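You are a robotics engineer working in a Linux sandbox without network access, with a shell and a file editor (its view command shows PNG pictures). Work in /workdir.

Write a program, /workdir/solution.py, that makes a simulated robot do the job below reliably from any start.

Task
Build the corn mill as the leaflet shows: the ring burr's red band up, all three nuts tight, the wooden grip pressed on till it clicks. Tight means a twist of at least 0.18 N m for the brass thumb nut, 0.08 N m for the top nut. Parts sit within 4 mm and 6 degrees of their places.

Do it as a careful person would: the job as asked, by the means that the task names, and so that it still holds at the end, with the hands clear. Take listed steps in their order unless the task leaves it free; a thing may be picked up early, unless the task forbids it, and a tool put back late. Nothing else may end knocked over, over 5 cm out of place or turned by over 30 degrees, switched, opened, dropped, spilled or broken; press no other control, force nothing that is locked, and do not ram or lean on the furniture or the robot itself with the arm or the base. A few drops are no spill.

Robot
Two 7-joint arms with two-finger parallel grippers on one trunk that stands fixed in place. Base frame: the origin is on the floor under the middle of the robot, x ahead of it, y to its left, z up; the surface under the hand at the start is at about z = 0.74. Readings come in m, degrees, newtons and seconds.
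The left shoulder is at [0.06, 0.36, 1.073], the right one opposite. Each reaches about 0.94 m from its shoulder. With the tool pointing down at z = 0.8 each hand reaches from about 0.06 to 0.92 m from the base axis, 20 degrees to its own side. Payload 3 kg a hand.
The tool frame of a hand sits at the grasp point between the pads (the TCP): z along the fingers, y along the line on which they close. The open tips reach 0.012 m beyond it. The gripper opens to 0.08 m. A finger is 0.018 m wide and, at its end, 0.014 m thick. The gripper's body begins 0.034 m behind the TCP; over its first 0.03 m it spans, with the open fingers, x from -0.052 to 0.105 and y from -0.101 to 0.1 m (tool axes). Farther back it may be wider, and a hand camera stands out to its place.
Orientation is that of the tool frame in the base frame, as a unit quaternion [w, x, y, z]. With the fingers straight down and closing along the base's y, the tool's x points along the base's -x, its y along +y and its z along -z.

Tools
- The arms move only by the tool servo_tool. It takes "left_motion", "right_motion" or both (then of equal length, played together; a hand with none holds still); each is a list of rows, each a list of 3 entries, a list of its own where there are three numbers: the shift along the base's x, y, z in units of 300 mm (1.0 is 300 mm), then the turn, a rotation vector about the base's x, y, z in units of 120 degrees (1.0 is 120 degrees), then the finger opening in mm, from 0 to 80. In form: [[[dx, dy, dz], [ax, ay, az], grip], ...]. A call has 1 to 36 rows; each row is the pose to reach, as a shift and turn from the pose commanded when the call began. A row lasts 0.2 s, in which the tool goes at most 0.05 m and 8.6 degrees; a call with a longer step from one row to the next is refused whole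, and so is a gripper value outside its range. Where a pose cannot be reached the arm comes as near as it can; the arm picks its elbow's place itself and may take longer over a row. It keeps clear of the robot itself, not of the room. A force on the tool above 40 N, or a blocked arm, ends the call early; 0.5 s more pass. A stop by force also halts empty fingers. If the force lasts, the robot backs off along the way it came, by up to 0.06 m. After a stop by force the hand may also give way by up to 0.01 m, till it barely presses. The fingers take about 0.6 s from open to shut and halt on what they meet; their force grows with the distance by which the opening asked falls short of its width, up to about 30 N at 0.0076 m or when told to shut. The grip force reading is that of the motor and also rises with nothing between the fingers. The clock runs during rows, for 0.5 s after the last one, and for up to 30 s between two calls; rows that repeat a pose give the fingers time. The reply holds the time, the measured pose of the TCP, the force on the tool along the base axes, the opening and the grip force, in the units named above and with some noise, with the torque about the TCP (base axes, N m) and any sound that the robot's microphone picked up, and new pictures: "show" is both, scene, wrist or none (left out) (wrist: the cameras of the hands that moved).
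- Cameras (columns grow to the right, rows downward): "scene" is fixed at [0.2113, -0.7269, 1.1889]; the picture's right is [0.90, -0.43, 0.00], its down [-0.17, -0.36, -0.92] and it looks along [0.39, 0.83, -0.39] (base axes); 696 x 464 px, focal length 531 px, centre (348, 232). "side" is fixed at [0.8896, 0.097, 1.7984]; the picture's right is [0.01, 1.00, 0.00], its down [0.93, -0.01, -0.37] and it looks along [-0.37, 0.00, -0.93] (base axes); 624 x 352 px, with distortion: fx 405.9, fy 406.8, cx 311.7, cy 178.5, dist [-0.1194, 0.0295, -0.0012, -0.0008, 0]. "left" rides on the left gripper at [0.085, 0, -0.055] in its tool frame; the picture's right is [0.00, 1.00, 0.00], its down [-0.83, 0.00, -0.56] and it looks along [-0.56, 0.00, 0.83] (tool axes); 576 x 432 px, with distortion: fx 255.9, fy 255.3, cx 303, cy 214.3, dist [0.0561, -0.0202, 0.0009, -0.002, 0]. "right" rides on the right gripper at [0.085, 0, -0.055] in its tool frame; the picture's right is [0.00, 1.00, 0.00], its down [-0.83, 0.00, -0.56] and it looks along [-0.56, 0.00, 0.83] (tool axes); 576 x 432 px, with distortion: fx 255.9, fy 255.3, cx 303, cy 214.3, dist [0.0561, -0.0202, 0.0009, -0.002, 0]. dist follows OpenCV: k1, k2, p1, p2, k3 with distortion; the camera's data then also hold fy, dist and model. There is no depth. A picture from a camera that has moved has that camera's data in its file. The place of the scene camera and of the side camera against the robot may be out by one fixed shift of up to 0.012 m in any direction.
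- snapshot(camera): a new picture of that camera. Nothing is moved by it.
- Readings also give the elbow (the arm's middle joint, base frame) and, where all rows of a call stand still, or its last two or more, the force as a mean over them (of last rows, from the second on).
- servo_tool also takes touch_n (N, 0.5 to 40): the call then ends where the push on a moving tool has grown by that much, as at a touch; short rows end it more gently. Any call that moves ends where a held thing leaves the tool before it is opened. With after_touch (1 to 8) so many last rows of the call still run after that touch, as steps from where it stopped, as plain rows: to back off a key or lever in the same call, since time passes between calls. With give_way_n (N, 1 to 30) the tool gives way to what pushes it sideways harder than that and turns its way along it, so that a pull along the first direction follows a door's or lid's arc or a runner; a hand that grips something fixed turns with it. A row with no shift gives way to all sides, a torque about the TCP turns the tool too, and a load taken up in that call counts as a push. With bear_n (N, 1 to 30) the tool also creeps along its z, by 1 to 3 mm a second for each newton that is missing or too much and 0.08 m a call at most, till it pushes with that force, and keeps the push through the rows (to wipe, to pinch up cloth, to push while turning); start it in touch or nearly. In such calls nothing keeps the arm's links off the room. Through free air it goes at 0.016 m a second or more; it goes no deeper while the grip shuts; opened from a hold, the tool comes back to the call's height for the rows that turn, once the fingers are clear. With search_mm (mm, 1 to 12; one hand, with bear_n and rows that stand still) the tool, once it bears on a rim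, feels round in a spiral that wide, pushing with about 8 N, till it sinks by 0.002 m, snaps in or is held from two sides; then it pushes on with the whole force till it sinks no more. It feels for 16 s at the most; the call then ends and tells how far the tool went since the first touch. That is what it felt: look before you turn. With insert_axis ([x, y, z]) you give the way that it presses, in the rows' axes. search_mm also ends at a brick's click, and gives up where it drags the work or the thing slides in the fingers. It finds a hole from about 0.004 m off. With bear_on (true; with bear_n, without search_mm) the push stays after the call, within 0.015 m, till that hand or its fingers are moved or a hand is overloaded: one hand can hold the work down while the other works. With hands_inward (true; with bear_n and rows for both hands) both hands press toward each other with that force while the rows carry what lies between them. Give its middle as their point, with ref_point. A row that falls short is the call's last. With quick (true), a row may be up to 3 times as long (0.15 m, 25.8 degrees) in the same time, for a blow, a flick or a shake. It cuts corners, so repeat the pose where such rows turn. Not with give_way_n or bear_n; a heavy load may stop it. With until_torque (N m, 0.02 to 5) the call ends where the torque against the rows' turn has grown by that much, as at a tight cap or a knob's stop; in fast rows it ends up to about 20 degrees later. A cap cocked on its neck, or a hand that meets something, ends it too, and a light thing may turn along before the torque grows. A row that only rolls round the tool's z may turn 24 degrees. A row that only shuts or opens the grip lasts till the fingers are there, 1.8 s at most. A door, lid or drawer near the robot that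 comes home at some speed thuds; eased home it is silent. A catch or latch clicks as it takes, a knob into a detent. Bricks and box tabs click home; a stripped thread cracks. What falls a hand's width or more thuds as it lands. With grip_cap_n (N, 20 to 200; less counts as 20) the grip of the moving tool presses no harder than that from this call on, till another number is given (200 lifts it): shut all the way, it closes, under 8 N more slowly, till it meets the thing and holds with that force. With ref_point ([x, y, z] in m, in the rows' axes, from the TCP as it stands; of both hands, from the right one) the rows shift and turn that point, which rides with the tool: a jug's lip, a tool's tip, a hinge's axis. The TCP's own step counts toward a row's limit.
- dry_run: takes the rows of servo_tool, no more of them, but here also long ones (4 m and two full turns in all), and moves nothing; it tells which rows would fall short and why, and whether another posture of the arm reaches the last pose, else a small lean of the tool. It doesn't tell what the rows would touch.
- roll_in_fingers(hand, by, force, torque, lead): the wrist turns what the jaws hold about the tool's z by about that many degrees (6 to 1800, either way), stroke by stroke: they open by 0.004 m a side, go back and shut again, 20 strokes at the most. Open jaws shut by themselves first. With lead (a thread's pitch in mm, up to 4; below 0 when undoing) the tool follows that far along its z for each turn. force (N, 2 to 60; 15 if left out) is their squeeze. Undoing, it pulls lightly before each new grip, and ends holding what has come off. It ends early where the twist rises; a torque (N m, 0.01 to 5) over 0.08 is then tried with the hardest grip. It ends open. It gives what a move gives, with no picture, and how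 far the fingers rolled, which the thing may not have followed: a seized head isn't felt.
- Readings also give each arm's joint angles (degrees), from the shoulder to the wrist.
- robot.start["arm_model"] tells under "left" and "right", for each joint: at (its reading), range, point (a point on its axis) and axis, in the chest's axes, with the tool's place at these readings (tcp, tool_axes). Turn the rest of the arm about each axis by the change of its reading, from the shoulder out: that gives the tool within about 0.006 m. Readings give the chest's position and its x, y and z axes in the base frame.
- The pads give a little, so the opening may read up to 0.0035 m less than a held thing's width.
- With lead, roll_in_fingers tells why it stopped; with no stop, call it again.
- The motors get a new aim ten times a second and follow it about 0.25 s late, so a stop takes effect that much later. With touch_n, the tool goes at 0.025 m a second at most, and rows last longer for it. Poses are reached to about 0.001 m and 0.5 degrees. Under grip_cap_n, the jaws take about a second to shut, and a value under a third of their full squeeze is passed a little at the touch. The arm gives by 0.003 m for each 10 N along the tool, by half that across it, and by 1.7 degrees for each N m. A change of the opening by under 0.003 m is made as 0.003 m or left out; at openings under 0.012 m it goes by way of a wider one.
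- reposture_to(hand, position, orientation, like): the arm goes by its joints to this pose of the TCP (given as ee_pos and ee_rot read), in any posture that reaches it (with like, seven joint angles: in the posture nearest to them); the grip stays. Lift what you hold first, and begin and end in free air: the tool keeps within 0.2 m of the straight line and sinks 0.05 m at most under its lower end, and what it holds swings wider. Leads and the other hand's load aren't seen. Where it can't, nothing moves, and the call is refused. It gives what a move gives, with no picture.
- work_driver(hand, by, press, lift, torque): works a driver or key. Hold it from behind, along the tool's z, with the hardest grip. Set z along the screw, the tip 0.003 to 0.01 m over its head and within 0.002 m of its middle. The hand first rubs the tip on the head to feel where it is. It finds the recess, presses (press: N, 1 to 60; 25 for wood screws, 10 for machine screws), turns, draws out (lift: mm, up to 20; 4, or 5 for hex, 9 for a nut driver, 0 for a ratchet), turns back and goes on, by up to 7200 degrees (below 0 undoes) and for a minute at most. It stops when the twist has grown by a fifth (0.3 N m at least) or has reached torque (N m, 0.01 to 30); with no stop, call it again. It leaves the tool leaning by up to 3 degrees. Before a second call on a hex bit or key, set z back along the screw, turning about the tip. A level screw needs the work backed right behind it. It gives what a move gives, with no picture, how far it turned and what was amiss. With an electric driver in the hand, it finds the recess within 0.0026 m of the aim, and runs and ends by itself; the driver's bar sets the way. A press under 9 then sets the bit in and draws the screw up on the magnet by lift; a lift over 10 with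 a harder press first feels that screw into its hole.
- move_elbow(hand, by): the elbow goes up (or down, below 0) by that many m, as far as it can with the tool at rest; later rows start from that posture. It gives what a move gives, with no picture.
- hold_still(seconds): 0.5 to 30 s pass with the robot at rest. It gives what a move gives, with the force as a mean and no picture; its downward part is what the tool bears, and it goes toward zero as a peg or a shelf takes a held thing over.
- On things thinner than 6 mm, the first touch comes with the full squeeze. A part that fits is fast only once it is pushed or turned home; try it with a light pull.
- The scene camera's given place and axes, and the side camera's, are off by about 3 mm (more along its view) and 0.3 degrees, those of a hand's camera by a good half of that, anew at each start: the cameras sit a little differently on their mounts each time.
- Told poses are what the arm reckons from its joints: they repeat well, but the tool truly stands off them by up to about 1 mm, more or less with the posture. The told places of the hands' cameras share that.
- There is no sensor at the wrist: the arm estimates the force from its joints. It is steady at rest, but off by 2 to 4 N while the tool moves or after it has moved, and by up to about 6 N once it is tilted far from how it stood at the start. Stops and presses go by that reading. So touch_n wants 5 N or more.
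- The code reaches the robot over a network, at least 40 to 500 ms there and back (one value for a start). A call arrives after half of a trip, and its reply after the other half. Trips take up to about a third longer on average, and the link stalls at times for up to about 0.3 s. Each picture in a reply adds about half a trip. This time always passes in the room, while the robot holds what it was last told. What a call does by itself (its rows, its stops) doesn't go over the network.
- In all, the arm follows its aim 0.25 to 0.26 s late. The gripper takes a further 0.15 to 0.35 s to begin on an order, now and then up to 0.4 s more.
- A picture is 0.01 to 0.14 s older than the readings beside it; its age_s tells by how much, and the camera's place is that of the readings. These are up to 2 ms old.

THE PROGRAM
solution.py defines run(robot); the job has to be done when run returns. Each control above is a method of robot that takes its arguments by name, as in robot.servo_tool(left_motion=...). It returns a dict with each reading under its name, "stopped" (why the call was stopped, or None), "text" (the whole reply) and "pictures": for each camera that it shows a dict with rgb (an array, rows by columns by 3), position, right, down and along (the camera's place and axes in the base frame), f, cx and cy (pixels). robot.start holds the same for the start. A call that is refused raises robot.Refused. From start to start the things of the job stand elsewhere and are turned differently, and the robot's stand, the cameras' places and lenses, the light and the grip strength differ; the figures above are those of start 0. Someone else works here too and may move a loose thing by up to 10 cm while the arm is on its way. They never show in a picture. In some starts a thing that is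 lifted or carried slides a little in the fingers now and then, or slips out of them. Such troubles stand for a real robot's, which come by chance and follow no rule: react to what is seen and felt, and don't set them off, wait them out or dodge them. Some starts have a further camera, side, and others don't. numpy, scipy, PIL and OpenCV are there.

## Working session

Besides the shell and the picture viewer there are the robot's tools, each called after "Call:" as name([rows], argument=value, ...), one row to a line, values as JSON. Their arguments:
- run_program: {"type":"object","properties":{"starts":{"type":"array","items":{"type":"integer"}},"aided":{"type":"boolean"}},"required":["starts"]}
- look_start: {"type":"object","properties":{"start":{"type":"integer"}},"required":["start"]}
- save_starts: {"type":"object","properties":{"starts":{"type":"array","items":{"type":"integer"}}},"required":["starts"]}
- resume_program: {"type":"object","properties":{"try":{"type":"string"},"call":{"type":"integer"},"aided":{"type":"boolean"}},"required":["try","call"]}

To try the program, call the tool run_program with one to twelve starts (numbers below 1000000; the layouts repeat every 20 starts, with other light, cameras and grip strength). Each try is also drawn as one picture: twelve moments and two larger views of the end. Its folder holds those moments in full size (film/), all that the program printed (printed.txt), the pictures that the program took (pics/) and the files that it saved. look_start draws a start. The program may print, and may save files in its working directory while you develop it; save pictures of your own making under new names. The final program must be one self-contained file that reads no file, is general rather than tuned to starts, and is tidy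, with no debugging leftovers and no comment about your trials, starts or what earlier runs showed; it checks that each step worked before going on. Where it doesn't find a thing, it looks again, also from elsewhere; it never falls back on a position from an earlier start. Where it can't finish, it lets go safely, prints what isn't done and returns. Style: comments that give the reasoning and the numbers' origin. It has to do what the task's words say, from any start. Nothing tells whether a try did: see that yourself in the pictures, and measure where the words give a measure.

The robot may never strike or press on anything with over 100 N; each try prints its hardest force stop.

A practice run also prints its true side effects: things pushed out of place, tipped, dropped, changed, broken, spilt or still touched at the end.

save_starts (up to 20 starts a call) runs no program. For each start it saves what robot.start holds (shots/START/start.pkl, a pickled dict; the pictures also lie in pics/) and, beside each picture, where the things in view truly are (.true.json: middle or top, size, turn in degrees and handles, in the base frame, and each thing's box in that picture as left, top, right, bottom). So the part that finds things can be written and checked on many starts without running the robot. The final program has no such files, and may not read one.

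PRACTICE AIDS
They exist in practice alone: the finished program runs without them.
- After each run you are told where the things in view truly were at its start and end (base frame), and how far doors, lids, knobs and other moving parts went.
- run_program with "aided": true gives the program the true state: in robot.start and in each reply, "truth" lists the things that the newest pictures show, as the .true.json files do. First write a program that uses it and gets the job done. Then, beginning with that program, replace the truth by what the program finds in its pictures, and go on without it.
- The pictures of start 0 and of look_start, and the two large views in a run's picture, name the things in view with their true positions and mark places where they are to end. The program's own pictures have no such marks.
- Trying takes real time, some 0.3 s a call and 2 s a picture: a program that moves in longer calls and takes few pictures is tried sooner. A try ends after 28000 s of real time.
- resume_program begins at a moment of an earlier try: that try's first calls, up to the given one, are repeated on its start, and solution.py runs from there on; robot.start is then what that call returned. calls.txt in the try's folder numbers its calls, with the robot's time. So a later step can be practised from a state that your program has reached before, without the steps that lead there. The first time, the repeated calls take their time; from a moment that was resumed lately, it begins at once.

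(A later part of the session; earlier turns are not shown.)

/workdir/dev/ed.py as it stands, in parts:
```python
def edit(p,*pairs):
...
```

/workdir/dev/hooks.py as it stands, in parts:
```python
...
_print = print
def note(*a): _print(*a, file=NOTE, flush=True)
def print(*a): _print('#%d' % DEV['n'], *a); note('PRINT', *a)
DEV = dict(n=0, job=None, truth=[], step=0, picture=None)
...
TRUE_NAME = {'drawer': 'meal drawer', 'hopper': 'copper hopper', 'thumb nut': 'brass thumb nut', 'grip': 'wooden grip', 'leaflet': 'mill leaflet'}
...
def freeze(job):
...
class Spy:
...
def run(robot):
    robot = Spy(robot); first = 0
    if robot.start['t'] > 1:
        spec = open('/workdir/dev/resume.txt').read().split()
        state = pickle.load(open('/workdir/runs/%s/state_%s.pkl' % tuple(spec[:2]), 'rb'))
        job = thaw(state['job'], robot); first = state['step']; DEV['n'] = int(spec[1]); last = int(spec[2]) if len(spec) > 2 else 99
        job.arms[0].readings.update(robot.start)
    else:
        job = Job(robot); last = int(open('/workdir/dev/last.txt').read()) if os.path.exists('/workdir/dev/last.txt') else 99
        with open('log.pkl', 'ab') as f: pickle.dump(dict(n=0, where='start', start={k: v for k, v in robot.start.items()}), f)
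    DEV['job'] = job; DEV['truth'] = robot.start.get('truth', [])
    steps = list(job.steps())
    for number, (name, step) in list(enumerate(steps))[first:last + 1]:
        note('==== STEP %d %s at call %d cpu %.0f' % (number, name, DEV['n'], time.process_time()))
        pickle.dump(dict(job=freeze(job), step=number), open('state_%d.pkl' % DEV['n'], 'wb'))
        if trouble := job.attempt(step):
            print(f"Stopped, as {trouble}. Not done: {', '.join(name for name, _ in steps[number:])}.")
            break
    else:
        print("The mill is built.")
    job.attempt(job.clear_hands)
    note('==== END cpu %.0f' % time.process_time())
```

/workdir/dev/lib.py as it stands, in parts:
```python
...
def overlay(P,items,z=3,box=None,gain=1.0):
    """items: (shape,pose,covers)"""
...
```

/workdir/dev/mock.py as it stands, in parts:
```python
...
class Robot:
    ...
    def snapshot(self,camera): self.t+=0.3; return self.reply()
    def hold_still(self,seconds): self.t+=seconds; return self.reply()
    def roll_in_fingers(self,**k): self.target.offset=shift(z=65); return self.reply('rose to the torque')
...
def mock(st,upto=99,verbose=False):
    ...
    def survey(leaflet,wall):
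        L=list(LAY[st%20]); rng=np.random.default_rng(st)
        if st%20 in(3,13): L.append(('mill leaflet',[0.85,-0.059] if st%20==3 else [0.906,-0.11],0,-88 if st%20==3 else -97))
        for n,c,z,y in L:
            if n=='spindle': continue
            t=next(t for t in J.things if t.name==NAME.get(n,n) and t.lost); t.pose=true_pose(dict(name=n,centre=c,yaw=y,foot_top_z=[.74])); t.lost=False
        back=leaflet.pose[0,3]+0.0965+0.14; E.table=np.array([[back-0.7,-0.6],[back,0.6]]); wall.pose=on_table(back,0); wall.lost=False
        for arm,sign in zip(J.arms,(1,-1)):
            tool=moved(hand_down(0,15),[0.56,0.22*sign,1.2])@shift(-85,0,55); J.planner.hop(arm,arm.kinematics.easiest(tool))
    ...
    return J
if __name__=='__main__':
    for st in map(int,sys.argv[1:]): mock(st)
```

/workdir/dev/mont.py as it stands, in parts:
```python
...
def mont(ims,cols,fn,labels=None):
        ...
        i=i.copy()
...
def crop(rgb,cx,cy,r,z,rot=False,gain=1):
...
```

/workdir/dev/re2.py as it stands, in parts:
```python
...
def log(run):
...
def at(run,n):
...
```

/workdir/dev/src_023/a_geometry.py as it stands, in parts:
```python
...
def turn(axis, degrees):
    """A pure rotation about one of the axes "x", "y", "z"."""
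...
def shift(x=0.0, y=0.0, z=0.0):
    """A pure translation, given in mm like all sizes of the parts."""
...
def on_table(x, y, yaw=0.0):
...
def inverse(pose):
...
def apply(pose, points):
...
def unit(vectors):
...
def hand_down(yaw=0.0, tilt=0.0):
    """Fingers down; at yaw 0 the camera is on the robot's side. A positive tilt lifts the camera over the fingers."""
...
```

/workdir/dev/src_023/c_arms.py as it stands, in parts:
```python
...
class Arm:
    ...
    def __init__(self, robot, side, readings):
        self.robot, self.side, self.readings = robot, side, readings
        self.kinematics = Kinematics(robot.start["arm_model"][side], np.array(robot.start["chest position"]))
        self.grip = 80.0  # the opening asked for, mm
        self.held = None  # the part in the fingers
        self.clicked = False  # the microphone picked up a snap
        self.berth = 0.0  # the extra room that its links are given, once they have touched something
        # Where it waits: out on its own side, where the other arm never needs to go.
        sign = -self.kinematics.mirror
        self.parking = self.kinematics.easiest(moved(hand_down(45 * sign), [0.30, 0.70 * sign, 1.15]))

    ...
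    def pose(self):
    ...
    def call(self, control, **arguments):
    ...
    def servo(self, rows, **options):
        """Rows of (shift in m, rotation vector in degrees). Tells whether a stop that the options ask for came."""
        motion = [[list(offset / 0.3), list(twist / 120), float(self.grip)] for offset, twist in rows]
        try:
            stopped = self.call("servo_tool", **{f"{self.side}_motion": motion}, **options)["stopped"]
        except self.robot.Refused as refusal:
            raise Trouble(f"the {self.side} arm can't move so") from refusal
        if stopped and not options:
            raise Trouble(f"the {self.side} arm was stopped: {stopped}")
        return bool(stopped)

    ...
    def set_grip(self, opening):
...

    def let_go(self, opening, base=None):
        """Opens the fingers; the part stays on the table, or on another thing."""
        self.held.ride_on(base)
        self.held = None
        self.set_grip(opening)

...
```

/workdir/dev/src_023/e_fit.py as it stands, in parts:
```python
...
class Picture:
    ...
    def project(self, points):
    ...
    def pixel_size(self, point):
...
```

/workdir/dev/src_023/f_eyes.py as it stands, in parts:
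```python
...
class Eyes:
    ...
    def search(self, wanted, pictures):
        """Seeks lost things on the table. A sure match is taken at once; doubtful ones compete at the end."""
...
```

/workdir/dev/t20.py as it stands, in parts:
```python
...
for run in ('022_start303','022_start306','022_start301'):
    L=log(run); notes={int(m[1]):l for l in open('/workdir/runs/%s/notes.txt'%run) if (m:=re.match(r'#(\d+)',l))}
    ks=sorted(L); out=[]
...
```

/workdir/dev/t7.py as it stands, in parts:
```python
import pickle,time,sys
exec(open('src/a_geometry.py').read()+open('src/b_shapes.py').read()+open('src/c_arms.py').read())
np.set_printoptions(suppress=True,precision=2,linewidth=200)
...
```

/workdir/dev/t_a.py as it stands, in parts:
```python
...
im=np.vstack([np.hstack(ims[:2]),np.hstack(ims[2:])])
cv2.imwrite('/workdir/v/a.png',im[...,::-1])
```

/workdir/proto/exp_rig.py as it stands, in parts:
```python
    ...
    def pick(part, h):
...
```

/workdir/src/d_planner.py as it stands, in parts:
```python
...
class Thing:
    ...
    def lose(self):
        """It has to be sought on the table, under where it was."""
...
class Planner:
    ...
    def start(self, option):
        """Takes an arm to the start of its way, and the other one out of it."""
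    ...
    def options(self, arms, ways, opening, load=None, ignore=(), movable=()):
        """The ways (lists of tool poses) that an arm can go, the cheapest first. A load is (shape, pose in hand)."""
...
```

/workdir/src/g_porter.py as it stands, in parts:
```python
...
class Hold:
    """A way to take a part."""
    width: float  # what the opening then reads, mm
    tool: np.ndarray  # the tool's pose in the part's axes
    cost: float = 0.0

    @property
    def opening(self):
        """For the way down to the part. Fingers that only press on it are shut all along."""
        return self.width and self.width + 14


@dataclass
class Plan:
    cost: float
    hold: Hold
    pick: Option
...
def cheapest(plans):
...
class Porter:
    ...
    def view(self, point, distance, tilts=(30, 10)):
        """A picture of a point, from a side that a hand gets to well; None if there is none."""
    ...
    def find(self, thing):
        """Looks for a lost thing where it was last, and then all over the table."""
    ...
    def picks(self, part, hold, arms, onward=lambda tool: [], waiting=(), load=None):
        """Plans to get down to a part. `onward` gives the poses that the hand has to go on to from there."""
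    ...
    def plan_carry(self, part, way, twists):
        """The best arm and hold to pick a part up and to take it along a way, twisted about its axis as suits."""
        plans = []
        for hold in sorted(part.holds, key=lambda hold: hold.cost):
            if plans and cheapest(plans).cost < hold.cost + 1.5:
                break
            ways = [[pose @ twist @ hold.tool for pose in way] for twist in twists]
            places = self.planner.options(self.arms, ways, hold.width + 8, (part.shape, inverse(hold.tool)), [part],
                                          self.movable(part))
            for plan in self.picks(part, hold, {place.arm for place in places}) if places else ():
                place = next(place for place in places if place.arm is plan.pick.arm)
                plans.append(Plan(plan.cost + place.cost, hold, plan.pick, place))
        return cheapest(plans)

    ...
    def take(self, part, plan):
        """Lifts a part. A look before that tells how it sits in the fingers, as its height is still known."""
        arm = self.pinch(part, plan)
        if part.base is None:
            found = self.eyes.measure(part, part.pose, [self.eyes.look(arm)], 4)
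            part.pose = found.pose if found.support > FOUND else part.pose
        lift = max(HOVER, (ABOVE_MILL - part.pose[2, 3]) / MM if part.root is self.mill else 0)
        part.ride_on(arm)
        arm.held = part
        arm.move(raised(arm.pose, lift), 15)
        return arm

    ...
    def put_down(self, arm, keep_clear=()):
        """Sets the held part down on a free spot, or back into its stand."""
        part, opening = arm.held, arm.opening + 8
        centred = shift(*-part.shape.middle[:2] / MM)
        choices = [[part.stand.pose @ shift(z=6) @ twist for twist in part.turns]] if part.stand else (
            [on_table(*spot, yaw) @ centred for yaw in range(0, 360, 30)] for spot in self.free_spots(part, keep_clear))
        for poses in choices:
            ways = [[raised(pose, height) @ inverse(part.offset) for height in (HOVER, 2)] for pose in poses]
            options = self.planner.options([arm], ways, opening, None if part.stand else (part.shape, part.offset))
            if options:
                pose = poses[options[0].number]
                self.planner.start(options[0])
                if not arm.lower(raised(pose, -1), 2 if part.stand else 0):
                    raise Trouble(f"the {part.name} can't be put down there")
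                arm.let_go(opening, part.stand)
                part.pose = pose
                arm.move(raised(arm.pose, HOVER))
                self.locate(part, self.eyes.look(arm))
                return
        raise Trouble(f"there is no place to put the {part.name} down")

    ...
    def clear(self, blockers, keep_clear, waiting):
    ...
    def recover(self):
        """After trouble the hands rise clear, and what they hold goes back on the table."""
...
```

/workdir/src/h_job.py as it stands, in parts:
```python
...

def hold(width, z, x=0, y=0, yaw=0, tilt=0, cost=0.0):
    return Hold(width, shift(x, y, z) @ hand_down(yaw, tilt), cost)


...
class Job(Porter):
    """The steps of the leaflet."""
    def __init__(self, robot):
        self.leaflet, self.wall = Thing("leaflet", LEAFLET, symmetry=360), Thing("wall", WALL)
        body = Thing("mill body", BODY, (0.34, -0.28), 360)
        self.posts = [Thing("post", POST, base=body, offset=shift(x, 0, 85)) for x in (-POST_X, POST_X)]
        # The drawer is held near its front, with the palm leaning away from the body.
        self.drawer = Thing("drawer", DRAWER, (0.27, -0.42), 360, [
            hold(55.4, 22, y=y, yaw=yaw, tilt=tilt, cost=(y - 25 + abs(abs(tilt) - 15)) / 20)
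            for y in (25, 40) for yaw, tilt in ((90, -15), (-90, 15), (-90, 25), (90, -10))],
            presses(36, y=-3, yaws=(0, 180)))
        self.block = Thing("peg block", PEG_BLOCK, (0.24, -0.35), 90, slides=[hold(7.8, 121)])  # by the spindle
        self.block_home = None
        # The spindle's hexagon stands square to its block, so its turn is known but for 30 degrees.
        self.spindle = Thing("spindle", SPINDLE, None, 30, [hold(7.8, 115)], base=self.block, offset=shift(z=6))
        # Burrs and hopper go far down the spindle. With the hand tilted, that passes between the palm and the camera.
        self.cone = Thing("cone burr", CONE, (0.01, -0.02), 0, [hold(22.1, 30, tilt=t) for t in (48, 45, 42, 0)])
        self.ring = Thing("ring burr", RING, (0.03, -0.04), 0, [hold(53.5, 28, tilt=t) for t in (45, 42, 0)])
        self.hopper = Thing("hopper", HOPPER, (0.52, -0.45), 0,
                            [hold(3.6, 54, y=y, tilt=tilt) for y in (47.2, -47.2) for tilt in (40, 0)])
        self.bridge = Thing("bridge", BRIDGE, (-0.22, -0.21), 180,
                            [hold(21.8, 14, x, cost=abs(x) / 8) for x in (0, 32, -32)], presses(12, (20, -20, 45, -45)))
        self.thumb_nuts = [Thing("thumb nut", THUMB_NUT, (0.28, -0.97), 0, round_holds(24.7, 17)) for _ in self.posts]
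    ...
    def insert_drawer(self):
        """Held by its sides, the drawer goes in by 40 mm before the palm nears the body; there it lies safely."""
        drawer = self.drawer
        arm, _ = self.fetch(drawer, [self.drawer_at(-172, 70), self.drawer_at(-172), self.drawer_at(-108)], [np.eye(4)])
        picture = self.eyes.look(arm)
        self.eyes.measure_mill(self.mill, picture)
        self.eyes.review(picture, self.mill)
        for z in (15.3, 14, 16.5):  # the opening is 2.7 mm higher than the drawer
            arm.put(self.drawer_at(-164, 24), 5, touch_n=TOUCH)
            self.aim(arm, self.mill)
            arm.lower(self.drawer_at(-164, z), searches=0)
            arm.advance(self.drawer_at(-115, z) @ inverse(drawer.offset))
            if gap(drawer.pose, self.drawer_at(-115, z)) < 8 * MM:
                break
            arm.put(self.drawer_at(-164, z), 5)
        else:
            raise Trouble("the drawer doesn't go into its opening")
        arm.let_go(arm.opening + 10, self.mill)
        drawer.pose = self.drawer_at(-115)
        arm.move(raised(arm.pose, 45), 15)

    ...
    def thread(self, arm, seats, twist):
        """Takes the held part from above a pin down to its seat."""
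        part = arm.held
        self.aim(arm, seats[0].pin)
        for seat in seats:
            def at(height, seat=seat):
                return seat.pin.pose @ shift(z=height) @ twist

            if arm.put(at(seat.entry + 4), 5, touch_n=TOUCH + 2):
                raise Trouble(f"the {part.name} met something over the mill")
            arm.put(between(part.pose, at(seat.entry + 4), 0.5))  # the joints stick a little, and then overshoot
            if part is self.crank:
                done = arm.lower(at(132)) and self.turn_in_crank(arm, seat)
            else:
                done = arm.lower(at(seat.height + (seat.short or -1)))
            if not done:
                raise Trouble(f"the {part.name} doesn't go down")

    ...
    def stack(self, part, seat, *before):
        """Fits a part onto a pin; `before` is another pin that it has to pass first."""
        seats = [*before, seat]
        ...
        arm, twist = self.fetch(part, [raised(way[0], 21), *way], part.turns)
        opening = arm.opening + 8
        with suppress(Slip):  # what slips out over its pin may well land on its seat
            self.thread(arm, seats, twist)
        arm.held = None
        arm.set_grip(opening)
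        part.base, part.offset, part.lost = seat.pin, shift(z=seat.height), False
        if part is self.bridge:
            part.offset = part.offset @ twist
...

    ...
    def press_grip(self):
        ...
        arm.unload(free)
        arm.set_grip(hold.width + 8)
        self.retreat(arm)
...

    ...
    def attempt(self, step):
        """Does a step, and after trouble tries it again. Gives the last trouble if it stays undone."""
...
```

```bash
cd /workdir/dev; cat > t_e.py <<'E'
from ed import *
edit('g_porter.py',
('''    cost: float = 0.0

    @property
    def opening(self):
        """For the way down to the part. Fingers that only press on it are shut all along."""
        return self.width and self.width + 14
''','''    cost: float = 0.0
    spare: float = 0.0  # how much wider than usual the fingers open, mm

    @property
    def opening(self):
        """For the way down to the part. Fingers that only press on it are shut all along."""
        return self.width and self.width + 14 + self.spare

    @property
    def release(self):
        return self.width + 8 + self.spare
'''),
("self.planner.options(self.arms, ways, hold.width + 8, (part.shape, inverse(hold.tool)), [part],","self.planner.options(self.arms, ways, hold.release, (part.shape, inverse(hold.tool)), [part],"),
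("        arm.held = part\n","        arm.held, arm.release = part, plan.hold.release\n"),
("part, opening = arm.held, arm.opening + 8\n","part = arm.held\n"),
("ways, opening, None if part.stand","ways, arm.release, None if part.stand"),
("arm.let_go(opening, part.stand)","arm.let_go(part.stand)"))
edit('c_arms.py',
("        self.clicked = False","        self.release = 80.0  # the opening that lets go of it\n        self.clicked = False"),
("def let_go(self, opening, base=None):","def let_go(self, base=None):"),
("        self.held = None\n        self.set_grip(opening)","        self.held = None\n        self.set_grip(self.release)"))
edit('h_job.py',
("def hold(width, z, x=0, y=0, yaw=0, tilt=0, cost=0.0):\n    return Hold(width, shift(x, y, z) @ hand_down(yaw, tilt), cost)",
 "def hold(width, z, x=0, y=0, yaw=0, tilt=0, cost=0.0, spare=0.0):\n    return Hold(width, shift(x, y, z) @ hand_down(yaw, tilt), cost, spare)"),
("arm.let_go(arm.opening + 10, self.mill)","arm.let_go(self.mill)"),
("        opening = arm.opening + 8\n",""),
("        arm.held = None\n        arm.set_grip(opening)","        arm.held = None\n        arm.set_grip(arm.release)"),
("arm.set_grip(hold.width + 8)","arm.set_grip(hold.release)"),
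('''        self.block = Thing("peg block", PEG_BLOCK, (0.24, -0.35), 90, slides=[hold(7.8, 121)])  # by the spindle
''','''        # The thin spindle can cling to a pad and lean with it by some 10 mm, so the fingers open wide for it.
        self.block = Thing("peg block", PEG_BLOCK, (0.24, -0.35), 90, slides=[hold(7.8, 121, spare=30)])  # its handle
'''),
('''30, [hold(7.8, 115)], base=self.block, offset=shift(z=6))''','''30, [hold(7.8, 115, spare=30)], base=self.block,
                             offset=shift(z=6))'''))
E
python t_e.py
cat > exp_drop.py <<'E'

def run(robot):
    robot = Spy(robot); job = Job(robot); DEV['job'] = job; DEV['truth'] = robot.start.get('truth', [])
    with open('log.pkl', 'ab') as f: pickle.dump(dict(n=0, where='start', start={k: v for k, v in robot.start.items()}), f)
    job.attempt(job.find_all)
    rng = np.random.default_rng(int(robot.start['left_ee_pos'][0] * 1e4))
    parts = [job.spindle, job.cone, job.ring, job.hopper, *job.thumb_nuts, job.spacer, job.top_nut, job.grip, job.crank, job.bridge, job.drawer]
    for part in parts:
        try:
            job.tries.clear()
            job.find(part.root)
            plan = cheapest(plan for h in part.holds for plan in job.picks(part, h, job.arms) if not plan.pick.blockers)
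            if plan is None: note('SKIP', part.name); continue
            before = part.pose
            arm = job.take(part, plan)
            to = unit(np.r_[(job.mill.pose - arm.pose)[:2, 3], 0]) * 0.7 + UP * 0.7
            far = np.linalg.norm((job.mill.pose - arm.pose)[:2, 3])
            k = int(rng.integers(0, 5)) if far > 0.25 else int(rng.integers(0, 2))
            if far < 0.2: to = UP + np.r_[rng.normal(size=2) * 0.2, 0]
            arm.held = None; part.lose()
            rows = [[list(to * 0.025 * (i + 1) / 0.3), [0, 0, 0], 0 if i < k else arm.release + 6] for i in range(k + 3)]
            arm.grip = min(80, arm.release + 6)
            arm.call('servo_tool', **{arm.side + '_motion': rows}, touch_n=None) if False else arm.call('servo_tool', **{arm.side + '_motion': rows})
            job.recover(); arm.call('hold_still', seconds=3)
            ts = []
            for cam in ('scene', arm.side):
                ts += [t for t in robot.robot.snapshot(camera=cam)['truth'] if t['name'] == TRUE_NAME.get(part.name, part.name)]; DEV['n'] += 1
            others = [n.pose[:2, 3] for n in job.thumb_nuts if n is not part]
            if part in job.thumb_nuts: ts = [t for t in ts if np.linalg.norm(np.array(t['centre'][:2]) - others[0]) > 0.012]
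            if not ts: _print('DROP', part.name, 'k', k, 'not seen'); continue
            t = ts[0]; c = np.array(t['centre'])
            _print('DROP', part.name, 'k', k, 'went %.0f' % (np.linalg.norm(c[:2] - before[:2, 3]) / MM), 'tilt', t['tilt'], 'z', t['foot_top_z'])
            note('DROP', part.name, t)
            part.pose = on_table(*c[:2]) @ (shift(-70, 0, 6) @ turn('y', 90) if part is job.spindle else shift(*-part.shape.middle[:2] / MM))
            if c[2] < 0.7: continue
            for d in (0.36, 0.2, 0.2):
                job.view(np.r_[c[:2], TABLE] + np.r_[rng.normal(size=2) * 0.05 * d, 0], d); note('VIEWED', part.name, d, DEV['n'])
            part.lost = False
        except Trouble as e:
            _print('trouble', part.name, e)
            job.attempt(job.recover)
    job.attempt(job.clear_hands)
    pickle.dump(dict(job=freeze(job), step=1), open('state_%d.pkl' % DEV['n'], 'wb'))
E
cd ..; dev/build.sh dev; cat dev/exp_drop.py >> solution.py; cd dev; timeout 300 python mock.py 16 | tail -5
```

```text
2222 solution.py
16 sim 505 calls 302 cpu 56 >drawer:16 ASIDE:crank
```

Call:
run_program(starts=[320,321,322,324,325,326], aided=true)

```text
start 320: the program ran to its end; ended at 595 s after 389 calls; force stops 0; side effects: cm bridge was dropped, not set down; cm cone was dropped, not set down; cm hopper was dropped, not set down; cm drawer was dropped, not set down; picture: runs/025_start320/film.png
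truly, at the start (base frame, m): mill body middle [0.555, 0.115, 0.82], turned 174.0 degrees; meal drawer middle [0.473, 0.332, 0.758], turned -72.0 degrees; spindle middle [0.64, 0.309, 0.818], turned -86.0 degrees; cone burr middle [0.687, 0.221, 0.754], turned -90.0 degrees; ring burr middle [0.667, 0.418, 0.754], turned -93.0 degrees; copper hopper middle [0.506, 0.472, 0.765], turned 157.0 degrees; bridge middle [0.735, -0.196, 0.746], turned 172.0 degrees; spacer middle [0.716, -0.02, 0.75], turned 178.0 degrees; crank middle [0.677, -0.281, 0.751], turned -18.0 degrees; brass thumb nut middle [0.64, -0.114, 0.747], turned -38.0 degrees; brass thumb nut middle [0.403, 0.014, 0.747], turned -115.0 degrees; top nut middle [0.533, -0.339, 0.75], turned 128.0 degrees; wooden grip middle [0.514, -0.11, 0.756], turned -75.0 degrees; peg block middle [0.64, 0.309, 0.75], turned -86.0 degrees; mill leaflet middle [0.875, 0.091, 0.873], turned -89.0 degrees
truly, at the end (base frame, m): mill body middle [0.555, 0.115, 0.82], turned 174.0 degrees; meal drawer middle [0.486, 0.254, 0.758], turned -60.0 degrees; spindle middle [0.594, 0.207, 0.757], turned -26.0 degrees; cone burr middle [0.709, 0.208, 0.754], turned -90.0 degrees; ring burr middle [0.656, 0.405, 0.754], turned -89.0 degrees; copper hopper middle [0.561, 0.518, 0.765], turned 178.0 degrees; bridge middle [0.69, -0.124, 0.746], turned 172.0 degrees; spacer middle [0.686, 0.0, 0.75], turned 175.0 degrees; crank middle [0.63, -0.27, 0.751], turned 9.0 degrees; brass thumb nut middle [0.626, -0.082, 0.747], turned -38.0 degrees; brass thumb nut middle [0.383, 0.009, 0.747], turned -116.0 degrees; top nut middle [0.521, -0.219, 0.75], turned 123.0 degrees; wooden grip middle [0.517, -0.1, 0.756], turned -75.0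 degrees
DROP spindle k 0 went 89 tilt 83 z [0.735, 0.775]
DROP cone burr k 1 went 26 tilt 0 z [0.74, 0.769]
DROP ring burr k 1 went 18 tilt 0 z [0.74, 0.768]
DROP hopper k 4 went 71 tilt 180 z [0.74, 0.791]
DROP thumb nut k 1 went 20 tilt 0 z [0.74, 0.755]
DROP thumb nut k 1 went 35 tilt 0 z [0.74, 0.755]
DROP spacer k 1 went 37 tilt 0 z [0.74, 0.76]
DROP top nut k 3 went 121 tilt 0 z [0.74, 0.76]
DROP grip k 0 went 11 tilt 0 z [0.74, 0.773]
DROP crank k 3 went 11 tilt 0 z [0.74, 0.762]
DROP bridge k 3 went 85 tilt 0 z [0.74, 0.752]
DROP drawer k 3 went 81 tilt 0 z [0.74, 0.776]

start 321: the program ran to its end; ended at 618 s after 364 calls; force stops 0; side effects: none; picture: runs/025_start321/film.png
truly, at the start (base frame, m): mill body middle [0.458, 0.007, 0.82], turned -91.0 degrees; meal drawer middle [0.293, 0.251, 0.758], turned 83.0 degrees; spindle middle [0.486, 0.219, 0.818], turned -90.0 degrees; cone burr middle [0.424, 0.468, 0.754], turned 38.0 degrees; ring burr middle [0.581, 0.278, 0.754], turned 139.0 degrees; copper hopper middle [0.293, 0.437, 0.765], turned 152.0 degrees; bridge middle [0.529, -0.229, 0.746], turned 9.0 degrees; spacer middle [0.53, 0.142, 0.75], turned -107.0 degrees; crank middle [0.296, 0.033, 0.751], turned 138.0 degrees; brass thumb nut middle [0.315, -0.11, 0.747], turned -178.0 degrees; brass thumb nut middle [0.309, 0.127, 0.747], turned 132.0 degrees; top nut middle [0.609, -0.16, 0.75], turned 163.0 degrees; wooden grip middle [0.404, -0.208, 0.756], turned -22.0 degrees; peg block middle [0.486, 0.219, 0.75], turned -90.0 degrees; mill leaflet middle [0.764, 0.002, 0.873], turned -85.0 degrees
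truly, at the end (base frame, m): mill body middle [0.458, 0.007, 0.82], turned -91.0 degrees; meal drawer middle [0.305, 0.237, 0.758], turned 81.0 degrees; spindle middle [0.503, 0.163, 0.764], turned -172.0 degrees; cone burr middle [0.427, 0.448, 0.754], turned 44.0 degrees; ring burr middle [0.557, 0.215, 0.754], turned 139.0 degrees; copper hopper middle [0.29, 0.459, 0.765], turned 149.0 degrees; bridge middle [0.524, -0.199, 0.746], turned 8.0 degrees; spacer middle [0.53, 0.142, 0.75], turned -107.0 degrees; crank middle [0.296, 0.025, 0.751], turned 138.0 degrees; brass thumb nut middle [0.342, -0.092, 0.747], turned -177.0 degrees; brass thumb nut middle [0.327, 0.117, 0.747], turned 132.0 degrees; top nut middle [0.584, -0.13, 0.75], turned 162.0 degrees; wooden grip middle [0.4, -0.187, 0.754], turned -48.0 degrees
DROP spindle k 0 went 58 tilt 96 z [0.746, 0.782]
trouble spindle no free way for the right arm
DROP cone burr k 0 went 19 tilt 0 z [0.74, 0.769]
DROP ring burr k 3 went 69 tilt 0 z [0.74, 0.768]
trouble hopper the hopper slipped out of the fingers
DROP thumb nut k 1 went 33 tilt 0 z [0.74, 0.755]
DROP thumb nut k 0 went 21 tilt 0 z [0.74, 0.755]
trouble spacer the hand met something on its way to the spacer
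DROP top nut k 1 went 38 tilt 0 z [0.74, 0.76]
DROP grip k 1 went 20 tilt 88 z [0.734, 0.773]
DROP crank k 1 went 34 tilt 0 z [0.74, 0.762]
DROP bridge k 0 went 29 tilt 0 z [0.74, 0.752]
DROP drawer k 0 went 23 tilt 0 z [0.74, 0.776]

start 322: the program ran to its end; ended at 629 s after 354 calls; force stops 0; side effects: none; picture: runs/025_start322/film.png
truly, at the start (base frame, m): mill body middle [0.406, -0.009, 0.82], turned -91.0 degrees; meal drawer middle [0.339, 0.179, 0.758], turned -71.0 degrees; spindle middle [0.496, 0.136, 0.818], turned -97.0 degrees; cone burr middle [0.504, 0.263, 0.754], turned 67.0 degrees; ring burr middle [0.56, 0.339, 0.754], turned -98.0 degrees; copper hopper middle [0.379, 0.322, 0.765], turned 179.0 degrees; bridge middle [0.57, -0.27, 0.746], turned -148.0 degrees; spacer middle [0.231, -0.155, 0.75], turned -178.0 degrees; crank middle [0.392, -0.173, 0.751], turned -179.0 degrees; brass thumb nut middle [0.454, -0.264, 0.747], turned 28.0 degrees; brass thumb nut middle [0.242, -0.05, 0.747], turned -37.0 degrees; top nut middle [0.283, -0.285, 0.75], turned 64.0 degrees; wooden grip middle [0.385, -0.237, 0.756], turned 137.0 degrees; mill leaflet middle [0.715, 0.036, 0.873], turned -108.0 degrees; peg block middle [0.496, 0.136, 0.75], turned -97.0 degrees
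truly, at the end (base frame, m): mill body middle [0.406, -0.009, 0.82], turned -91.0 degrees; meal drawer middle [0.353, 0.145, 0.758], turned -74.0 degrees; spindle middle [0.565, 0.121, 0.758], turned -106.0 degrees; cone burr middle [0.504, 0.193, 0.754], turned 63.0 degrees; ring burr middle [0.55, 0.317, 0.754], turned -98.0 degrees; copper hopper middle [0.43, 0.225, 0.78], turned -171.0 degrees; bridge middle [0.536, -0.209, 0.746], turned -148.0 degrees; spacer middle [0.251, -0.139, 0.75], turned -177.0 degrees; crank middle [0.392, -0.173, 0.751], turned -179.0 degrees; brass thumb nut middle [0.452, -0.233, 0.747], turned 28.0 degrees; brass thumb nut middle [0.239, -0.06, 0.747], turned -37.0 degrees; top nut middle [0.315, -0.204, 0.75], turned 62.0 degrees; wooden grip middle [0.397, -0.319, 0.754], turned 179.0 degrees
DROP spindle k 1 went 70 tilt 102 z [0.732, 0.783]
DROP cone burr k 2 went 72 tilt 0 z [0.74, 0.769]
DROP ring burr k 0 went 24 tilt 0 z [0.74, 0.768]
DROP hopper k 3 went 115 tilt 39 z [0.723, 0.835]
DROP thumb nut k 0 went 12 tilt 0 z [0.74, 0.755]
DROP thumb nut k 0 went 30 tilt 0 z [0.74, 0.755]
DROP spacer k 0 went 23 tilt 0 z [0.74, 0.76]
DROP top nut k 4 went 88 tilt 0 z [0.74, 0.76]
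DROP grip k 1 went 83 tilt 88 z [0.733, 0.774]
DROP bridge k 2 went 70 tilt 0 z [0.74, 0.752]
trouble bridge no free way for the right arm
DROP drawer k 1 went 50 tilt 0 z [0.74, 0.776]

start 324: the program ran to its end; ended at 723 s after 377 calls; force stops 0; side effects: none; picture: runs/025_start324/film.png
truly, at the start (base frame, m): mill body middle [0.458, 0.06, 0.82], turned -95.0 degrees; meal drawer middle [0.343, 0.338, 0.758], turned 85.0 degrees; spindle middle [0.539, 0.212, 0.818], turned -85.0 degrees; cone burr middle [0.454, 0.342, 0.754], turned 160.0 degrees; ring burr middle [0.591, 0.431, 0.754], turned -126.0 degrees; copper hopper middle [0.376, 0.498, 0.765], turned 122.0 degrees; bridge middle [0.677, -0.204, 0.746], turned -71.0 degrees; spacer middle [0.567, -0.157, 0.75], turned -114.0 degrees; crank middle [0.449, -0.181, 0.751], turned 88.0 degrees; brass thumb nut middle [0.278, 0.017, 0.747], turned -8.0 degrees; brass thumb nut middle [0.275, 0.114, 0.747], turned -51.0 degrees; top nut middle [0.293, -0.182, 0.75], turned -19.0 degrees; wooden grip middle [0.575, -0.096, 0.756], turned -176.0 degrees; peg block middle [0.539, 0.212, 0.75], turned -85.0 degrees; mill leaflet middle [0.745, 0.149, 0.873], turned -84.0 degrees
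truly, at the end (base frame, m): mill body middle [0.458, 0.06, 0.82], turned -95.0 degrees; meal drawer middle [0.341, 0.33, 0.758], turned 82.0 degrees; cone burr middle [0.456, 0.257, 0.754], turned 159.0 degrees; ring burr middle [0.577, 0.385, 0.754], turned -126.0 degrees; copper hopper middle [0.443, 0.318, 0.779], turned -156.0 degrees; bridge middle [0.656, -0.174, 0.746], turned -71.0 degrees; spacer middle [0.554, -0.122, 0.75], turned -114.0 degrees; crank middle [0.458, -0.165, 0.751], turned 82.0 degrees; brass thumb nut middle [0.317, 0.033, 0.747], turned -42.0 degrees; brass thumb nut middle [0.294, 0.108, 0.747], turned -51.0 degrees; top nut middle [0.312, -0.157, 0.75], turned -19.0 degrees; wooden grip middle [0.644, -0.027, 0.754], turned 135.0 degrees; roller middle [0.518, -0.74, 0.763], turned 0.0 degrees
DROP spindle k 1 went 87 tilt 102 z [0.733, 0.781]
DROP cone burr k 3 went 84 tilt 0 z [0.74, 0.769]
DROP ring burr k 2 went 46 tilt 0 z [0.74, 0.768]
DROP hopper k 4 went 191 tilt 64 z [0.716, 0.842]
DROP thumb nut k 0 went 20 tilt 0 z [0.74, 0.755]
DROP thumb nut k 1 went 42 tilt 0 z [0.74, 0.755]
DROP spacer k 1 went 37 tilt 0 z [0.74, 0.76]
DROP top nut k 0 went 34 tilt 0 z [0.74, 0.76]
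DROP grip k 0 went 98 tilt 88 z [0.733, 0.774]
DROP crank k 0 went 56 tilt 0 z [0.74, 0.762]
DROP bridge k 1 went 37 tilt 0 z [0.74, 0.752]
trouble drawer the drawer isn't where it was

start 325: the program ran to its end; ended at 634 s after 369 calls; force stops 0; side effects: none; picture: runs/025_start325/film.png
truly, at the start (base frame, m): mill body middle [0.412, 0.09, 0.82], turned -84.0 degrees; meal drawer middle [0.299, 0.245, 0.758], turned -92.0 degrees; spindle middle [0.472, 0.273, 0.818], turned -56.0 degrees; cone burr middle [0.56, 0.242, 0.754], turned -155.0 degrees; ring burr middle [0.418, 0.446, 0.754], turned -138.0 degrees; copper hopper middle [0.29, 0.432, 0.765], turned 96.0 degrees; bridge middle [0.568, 0.035, 0.746], turned -111.0 degrees; spacer middle [0.593, 0.177, 0.75], turned 83.0 degrees; crank middle [0.464, -0.076, 0.751], turned 97.0 degrees; brass thumb nut middle [0.264, 0.008, 0.747], turned -56.0 degrees; brass thumb nut middle [0.238, -0.083, 0.747], turned 141.0 degrees; top nut middle [0.365, -0.283, 0.75], turned -53.0 degrees; wooden grip middle [0.402, -0.193, 0.756], turned -77.0 degrees; peg block middle [0.472, 0.273, 0.75], turned -56.0 degrees; mill leaflet middle [0.736, 0.063, 0.873], turned -89.0 degrees
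truly, at the end (base frame, m): mill body middle [0.412, 0.09, 0.82], turned -84.0 degrees; meal drawer middle [0.344, 0.244, 0.773], turned -33.0 degrees; spindle middle [0.387, 0.19, 0.746], turned 91.0 degrees; cone burr middle [0.553, 0.161, 0.754], turned -170.0 degrees; ring burr middle [0.424, 0.354, 0.754], turned -138.0 degrees; copper hopper middle [0.385, 0.29, 0.765], turned -24.0 degrees; bridge middle [0.568, 0.035, 0.746], turned -111.0 degrees; spacer middle [0.592, 0.188, 0.75], turned 83.0 degrees; crank middle [0.457, -0.078, 0.751], turned 110.0 degrees; brass thumb nut middle [0.267, 0.001, 0.747], turned -56.0 degrees; brass thumb nut middle [0.261, -0.064, 0.747], turned 141.0 degrees; top nut middle [0.425, -0.296, 0.75], turned -50.0 degrees; wooden grip middle [0.399, -0.081, 0.754], turned -120.0 degrees; roller middle [0.518, -0.74, 0.763], turned 0.0 degrees
DROP spindle k 1 went 88 tilt 86 z [0.757, 0.788]
DROP cone burr k 1 went 6 tilt 0 z [0.74, 0.769]
DROP ring burr k 4 went 93 tilt 0 z [0.74, 0.768]
DROP hopper k 1 went 166 tilt 161 z [0.736, 0.824]
DROP thumb nut k 0 went 29 tilt 0 z [0.74, 0.755]
DROP thumb nut k 0 went 8 tilt 0 z [0.74, 0.755]
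DROP spacer k 1 went 11 tilt 0 z [0.74, 0.76]
DROP top nut k 2 went 60 tilt 0 z [0.74, 0.76]
DROP grip k 4 went 112 tilt 88 z [0.733, 0.774]
trouble grip no free way for the left arm
DROP crank k 0 went 39 tilt 0 z [0.74, 0.762]
DROP drawer k 1 went 77 tilt 90 z [0.732, 0.814]

start 326: the program ran to its end; ended at 653 s after 336 calls; force stops 0; side effects: none; picture: runs/025_start326/film.png
truly, at the start (base frame, m): mill body middle [0.414, -0.063, 0.82], turned -88.0 degrees; meal drawer middle [0.302, 0.105, 0.758], turned -73.0 degrees; spindle middle [0.48, 0.124, 0.818], turned -79.0 degrees; cone burr middle [0.564, 0.021, 0.754], turned -174.0 degrees; ring burr middle [0.456, 0.213, 0.754], turned -105.0 degrees; copper hopper middle [0.328, 0.324, 0.765], turned -146.0 degrees; bridge middle [0.493, -0.219, 0.746], turned 8.0 degrees; spacer middle [0.236, -0.03, 0.75], turned -76.0 degrees; crank middle [0.538, -0.362, 0.751], turned 54.0 degrees; brass thumb nut middle [0.462, -0.413, 0.747], turned -109.0 degrees; brass thumb nut middle [0.28, -0.13, 0.747], turned 107.0 degrees; top nut middle [0.303, -0.322, 0.75], turned 100.0 degrees; wooden grip middle [0.31, -0.217, 0.756], turned -175.0 degrees; peg block middle [0.48, 0.124, 0.75], turned -79.0 degrees; mill leaflet middle [0.766, -0.117, 0.873], turned -85.0 degrees
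truly, at the end (base frame, m): mill body middle [0.414, -0.063, 0.82], turned -88.0 degrees; meal drawer middle [0.325, 0.08, 0.758], turned -74.0 degrees; spindle middle [0.494, 0.05, 0.764], turned 163.0 degrees; cone burr middle [0.576, 0.028, 0.754], turned -172.0 degrees; ring burr middle [0.418, 0.107, 0.767], turned -79.0 degrees; copper hopper middle [0.307, 0.298, 0.765], turned -146.0 degrees; bridge middle [0.493, -0.219, 0.746], turned 8.0 degrees; spacer middle [0.249, -0.032, 0.75], turned -76.0 degrees; crank middle [0.524, -0.296, 0.749], turned 32.0 degrees; brass thumb nut middle [0.469, -0.341, 0.747], turned -114.0 degrees; brass thumb nut middle [0.287, -0.138, 0.747], turned 107.0 degrees; top nut middle [0.345, -0.241, 0.75], turned 98.0 degrees; wooden grip middle [0.334, -0.172, 0.754], turned 89.0 degrees; mustard powder tin middle [0.338, 0.87, 0.749], turned -90.0 degrees
DROP spindle k 1 went 74 tilt 96 z [0.747, 0.78]
trouble spindle no free way for the right arm
DROP cone burr k 0 went 14 tilt 0 z [0.74, 0.769]
DROP ring burr k 4 went 112 tilt 90 z [0.731, 0.803]
DROP hopper k 0 went 33 tilt 0 z [0.74, 0.791]
DROP thumb nut k 0 went 10 tilt 0 z [0.74, 0.755]
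trouble thumb nut the thumb nut isn't where it was
DROP spacer k 0 went 13 tilt 0 z [0.74, 0.76]
DROP top nut k 4 went 95 tilt 0 z [0.74, 0.76]
DROP grip k 0 went 50 tilt 88 z [0.734, 0.774]
DROP crank k 4 went 98 tilt 127 z [0.732, 0.766]
DROP drawer k 0 went 57 tilt 0 z [0.74, 0.776]
```

```bash
cd /workdir; for r in runs/02[235]*; do python - $r <<'E'
import sys,re
L=open(sys.argv[1]+'/notes.txt').read().split('\n'); on=False; out=[]
for l in L:
    if 'PLAN' in l: on='hopper' in l; out+= [l.split('PLAN hopper ')[1][:14]] if on else []
    if not on: continue
    m=re.search(r'p\[\s*(\S+)\s+(\S+)\s+(\S+)\].*F\[(.*?)\] w([\d.]+)',l)
    if m and ('pinch>set_grip' in l or l.split()[3].endswith('>take') or 'left the tool' in l): out.append('z%s Fz%s w%s%s'%(m[3],m[4].split()[-1],m[5],' SLIP' if 'left the tool' in l else ''))
    if 'measure_load' in l: out.append(re.sub(r'\s+',' ',l[l.index('lean'):l.rindex('(')]))
print(sys.argv[1][5:],' | '.join(out))
E
done
```

```text
022_start300 left hold 2 co | z53.9 Fz1.7 w3.0 | z114.4 Fz0.4 w3.0 | lean 0.3 ERR[-0.8 -0.5 0.8] sup 0.73/647 0.72/648 
022_start301 left hold 2 co | z53.4 Fz0.5 w2.7 | z113.2 Fz-3.6 w2.7 | lean 1.0 ERR[ 0.7 -0.2 1.0] sup 0.68/650 0.68/651 
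022_start302 left hold 2 co | z54.0 Fz-0.3 w3.9 | z114.0 Fz-1.6 w3.9 | lean 0.7 ERR[-0.5 -0.4 0.8] sup 0.68/639 0.66/638 
022_start303 right hold 0 c | z53.8 Fz0.7 w3.7 | z113.2 Fz-0.5 w3.7 | lean 0.5 ERR[-1.1 -0.7 1.3] sup 0.71/654 0.71/654 
022_start304 left hold 0 co | z53.6 Fz0.2 w3.9 | z113.7 Fz-1.5 w3.9 | lean 0.6 ERR[-0.2 0.4 2.2] sup 0.73/649 0.68/648 
022_start306 right hold 2 c | z53.7 Fz2.0 w3.2 | z113.8 Fz-0.6 w3.2 | lean 0.5 ERR[ 0.1 -0.2 1.0] sup 0.72/642 0.71/642 
023_start307 
023_start308 left hold 0 co | z54.3 Fz-1.4 w3.5 | z115.0 Fz-3.9 w3.5 | lean 1.0 ERR[-0.4 0.2 1.3] truetilt 2 sup 0.38/648 
023_start310 right hold 3 c | z54.2 Fz0.8 w3.7 | z114.6 Fz-4.1 w3.7 | right hold 2 c | z53.8 Fz-1.1 w2.7 | z113.5 Fz-3.5 w2.7 | lean 0.5 ERR[-1.1 -0.3 0.5] sup 0.69/630 0.69/630 
023_start311 right hold 2 c | z53.9 Fz0.6 w3.3 | z113.5 Fz-2.3 w3.3 | lean 0.6 ERR[-0.6 -0.4 0.5] sup 0.72/631 0.71/631 
023_start312 left hold 2 co | z53.9 Fz1.7 w3.1 | z113.8 Fz-1.0 w3.1 | lean 0.6 ERR[0.3 0.4 1.2] sup 0.71/616 0.71/614 
023_start313 
023_start314 left hold 0 co | z54.0 Fz0.3 w3.0 | z113.7 Fz-1.4 w3.0 | z160.1 Fz-1.2 w0.0 SLIP | right hold 2 c | z53.7 Fz2.7 w3.4 | z114.1 Fz-0.9 w0.0 SLIP | right hold 0 c | z54.2 Fz-0.3 w3.6 | z113.9 Fz-3.5 w3.6 | lean 0.5 ERR[ 0.4 -0.3 1.2] sup 0.70/651 0.69/654 
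023_start315 left hold 2 co | right hold 0 c | z53.7 Fz0.6 w3.2 | z112.5 Fz-1.1 w3.2 | lean 1.2 ERR[-0.0 -0.2 0.8] sup 0.68/652 0.68/654 
023_start316 
023_start317 left hold 2 co | z53.5 Fz2.0 w3.6 | z113.7 Fz-1.5 w3.6 | lean 1.0 ERR[0.3 0.2 1.9] truetilt 2 sup 0.75/651 0.70/654 
023_start318 left hold 2 co | z53.4 Fz-1.5 w3.4 | z113.4 Fz-3.1 w3.4 | lean 0.4 ERR[0.9 0.6 1.3] sup 0.65/601 0.64/599 
023_start319 left hold 2 co | z54.0 Fz1.8 w3.1 | z113.6 Fz-1.4 w3.1 | lean 1.2 ERR[-1.0 0.7 2.1] sup 0.69/645 
025_start320 left hold 0 co | z54.5 Fz1.7 w2.7
025_start321 left hold 0 co | z53.8 Fz-0.7 w3.4 | z113.5 Fz-1.2 w0.0 SLIP
025_start322 left hold 2 co | z53.7 Fz-1.9 w4.1
025_start324 left hold 2 co | z54.2 Fz-1.7 w3.4
025_start325 left hold 0 co | z54.3 Fz1.4 w3.5
025_start326 right hold 3 c | z54.2 Fz1.1 w3.6
```

```bash
cd /workdir/dev; cat > drops.py <<'E'
from re2 import *
import re,ast
def cases(runs=('025_start320','025_start321','025_start322','025_start324','025_start325','025_start326')):
    out=[]
    for r in runs:
        L=log(r)
        for l in open('/workdir/runs/%s/notes.txt'%r):
            if l.startswith('DROP'):
                i=l.index('{'); cur=dict(run=r,name=l[5:i].strip(),truth=ast.literal_eval(l[i:]),views=[]); out.append(cur)
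            if l.startswith('VIEWED'):
                n=int(l.split()[-1])
                if n in L: cur['views'].append(n)
    return out
if __name__=='__main__':
    ims=[];lab=[]
    for c in cases():
        if c['truth']['tilt']<10 or not c['views']: continue
        J,arm,P,e=at(c['run'],c['views'][min(1,len(c['views'])-1)])
        px=P.project(np.array(c['truth']['centre'])); r=max(c['truth']['size'])*0.75/P.pixel_size(np.array(c['truth']['centre']))+8
        ims.append(crop(e['pic']['rgb'],*px,r,115/r,gain=1.2)); lab.append('%s %s %d'%(c['run'][-3:],c['name'][:6],c['truth']['tilt']))
    mont(ims,6,'/workdir/v/a.png',lab)
E
python drops.py
```

```text
(no output)
```

View /workdir/v/a.png

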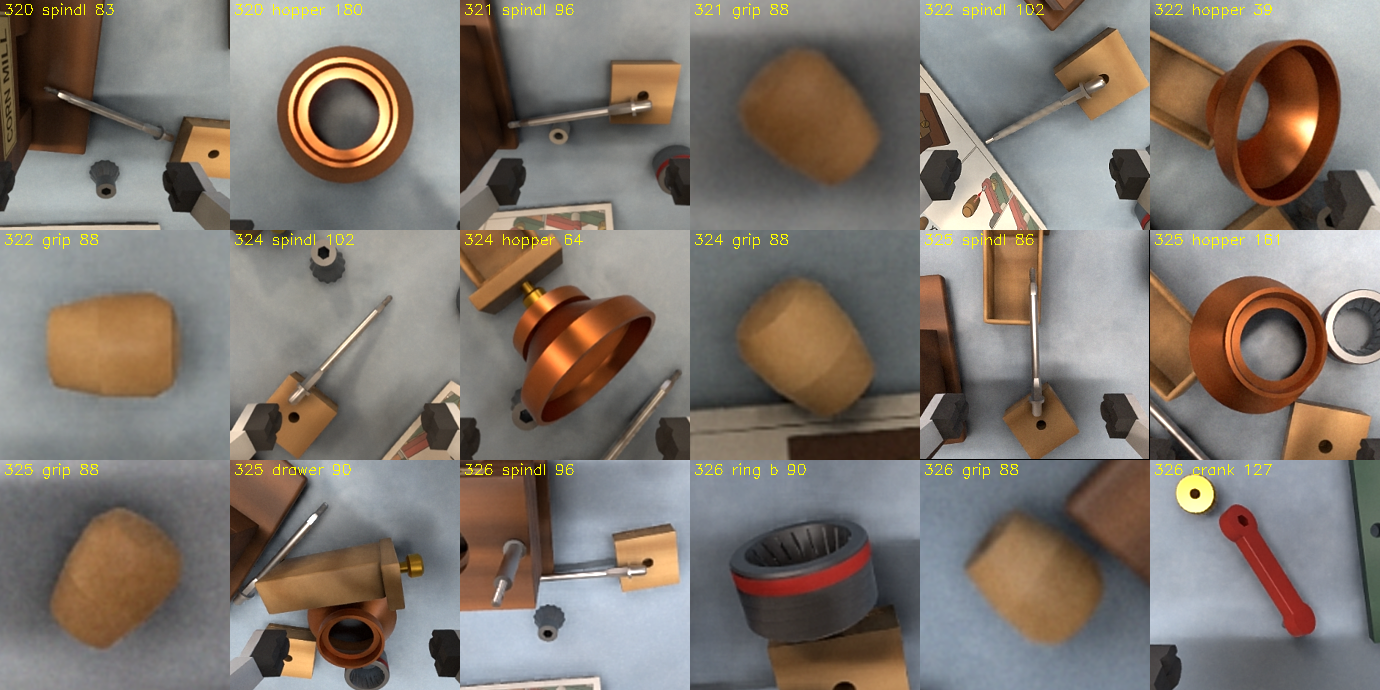

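```bash
cd /workdir/dev; cat > t_a.py <<'E'
from drops import *
ims=[]
for c in cases():
    if c['name']=='spindle' and c['run'][-3:] in ('322','324'):
        for n in c['views'][1:2]:
            J,arm,P,e=at(c['run'],n); px=P.project(np.array(c['truth']['centre']))
            ims.append(crop(e['pic']['rgb'],*px,110,2.6,gain=1.2))
J,arm,P,e=at('023_start307',81)
px=P.project(apply(J.spindle.pose,np.array([0,0,0.05]))); ims.append(overlay(P,[(SPINDLE,J.spindle.pose,[])],z=572,box=(*px,60)))
mont(ims,3,'/workdir/v/a.png')
E
python t_a.py; cd ..; grep -h "confirm" runs/02[23]*/notes.txt | grep -v LOST | python -c "
import sys,re,collections,numpy as np
D=collections.defaultdict(list)
for l in sys.stdin:
    m=re.match(r'\s*confirm ([a-z ]+) \[.*sup (.*) \(',l)
    if m and m[2].strip(): D[m[1]].append(max(float(x.split('/')[0]) for x in m[2].split()[-2:]))
for k,v in D.items(): print(k,len(v),np.percentile(v,[0,2,10,50,90]).round(2))"
```

```text
drawer 36 [0.37 0.48 0.54 0.61 0.67]
cone burr 61 [0.41 0.44 0.52 0.6  0.68]
peg block 78 [0.63 0.65 0.7  0.8  0.88]
ring burr 52 [0.49 0.53 0.57 0.66 0.71]
hopper 68 [0.65 0.67 0.74 0.79 0.85]
bridge 50 [0.6  0.6  0.68 0.76 0.88]
crank 65 [0.59 0.62 0.67 0.73 0.8 ]
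thumb nut 101 [0.49 0.57 0.63 0.71 0.81]
spacer 80 [0.5  0.6  0.64 0.72 0.79]
grip 86 [0.34 0.45 0.51 0.61 0.75]
top nut 74 [0.56 0.59 0.63 0.73 0.8 ]
```

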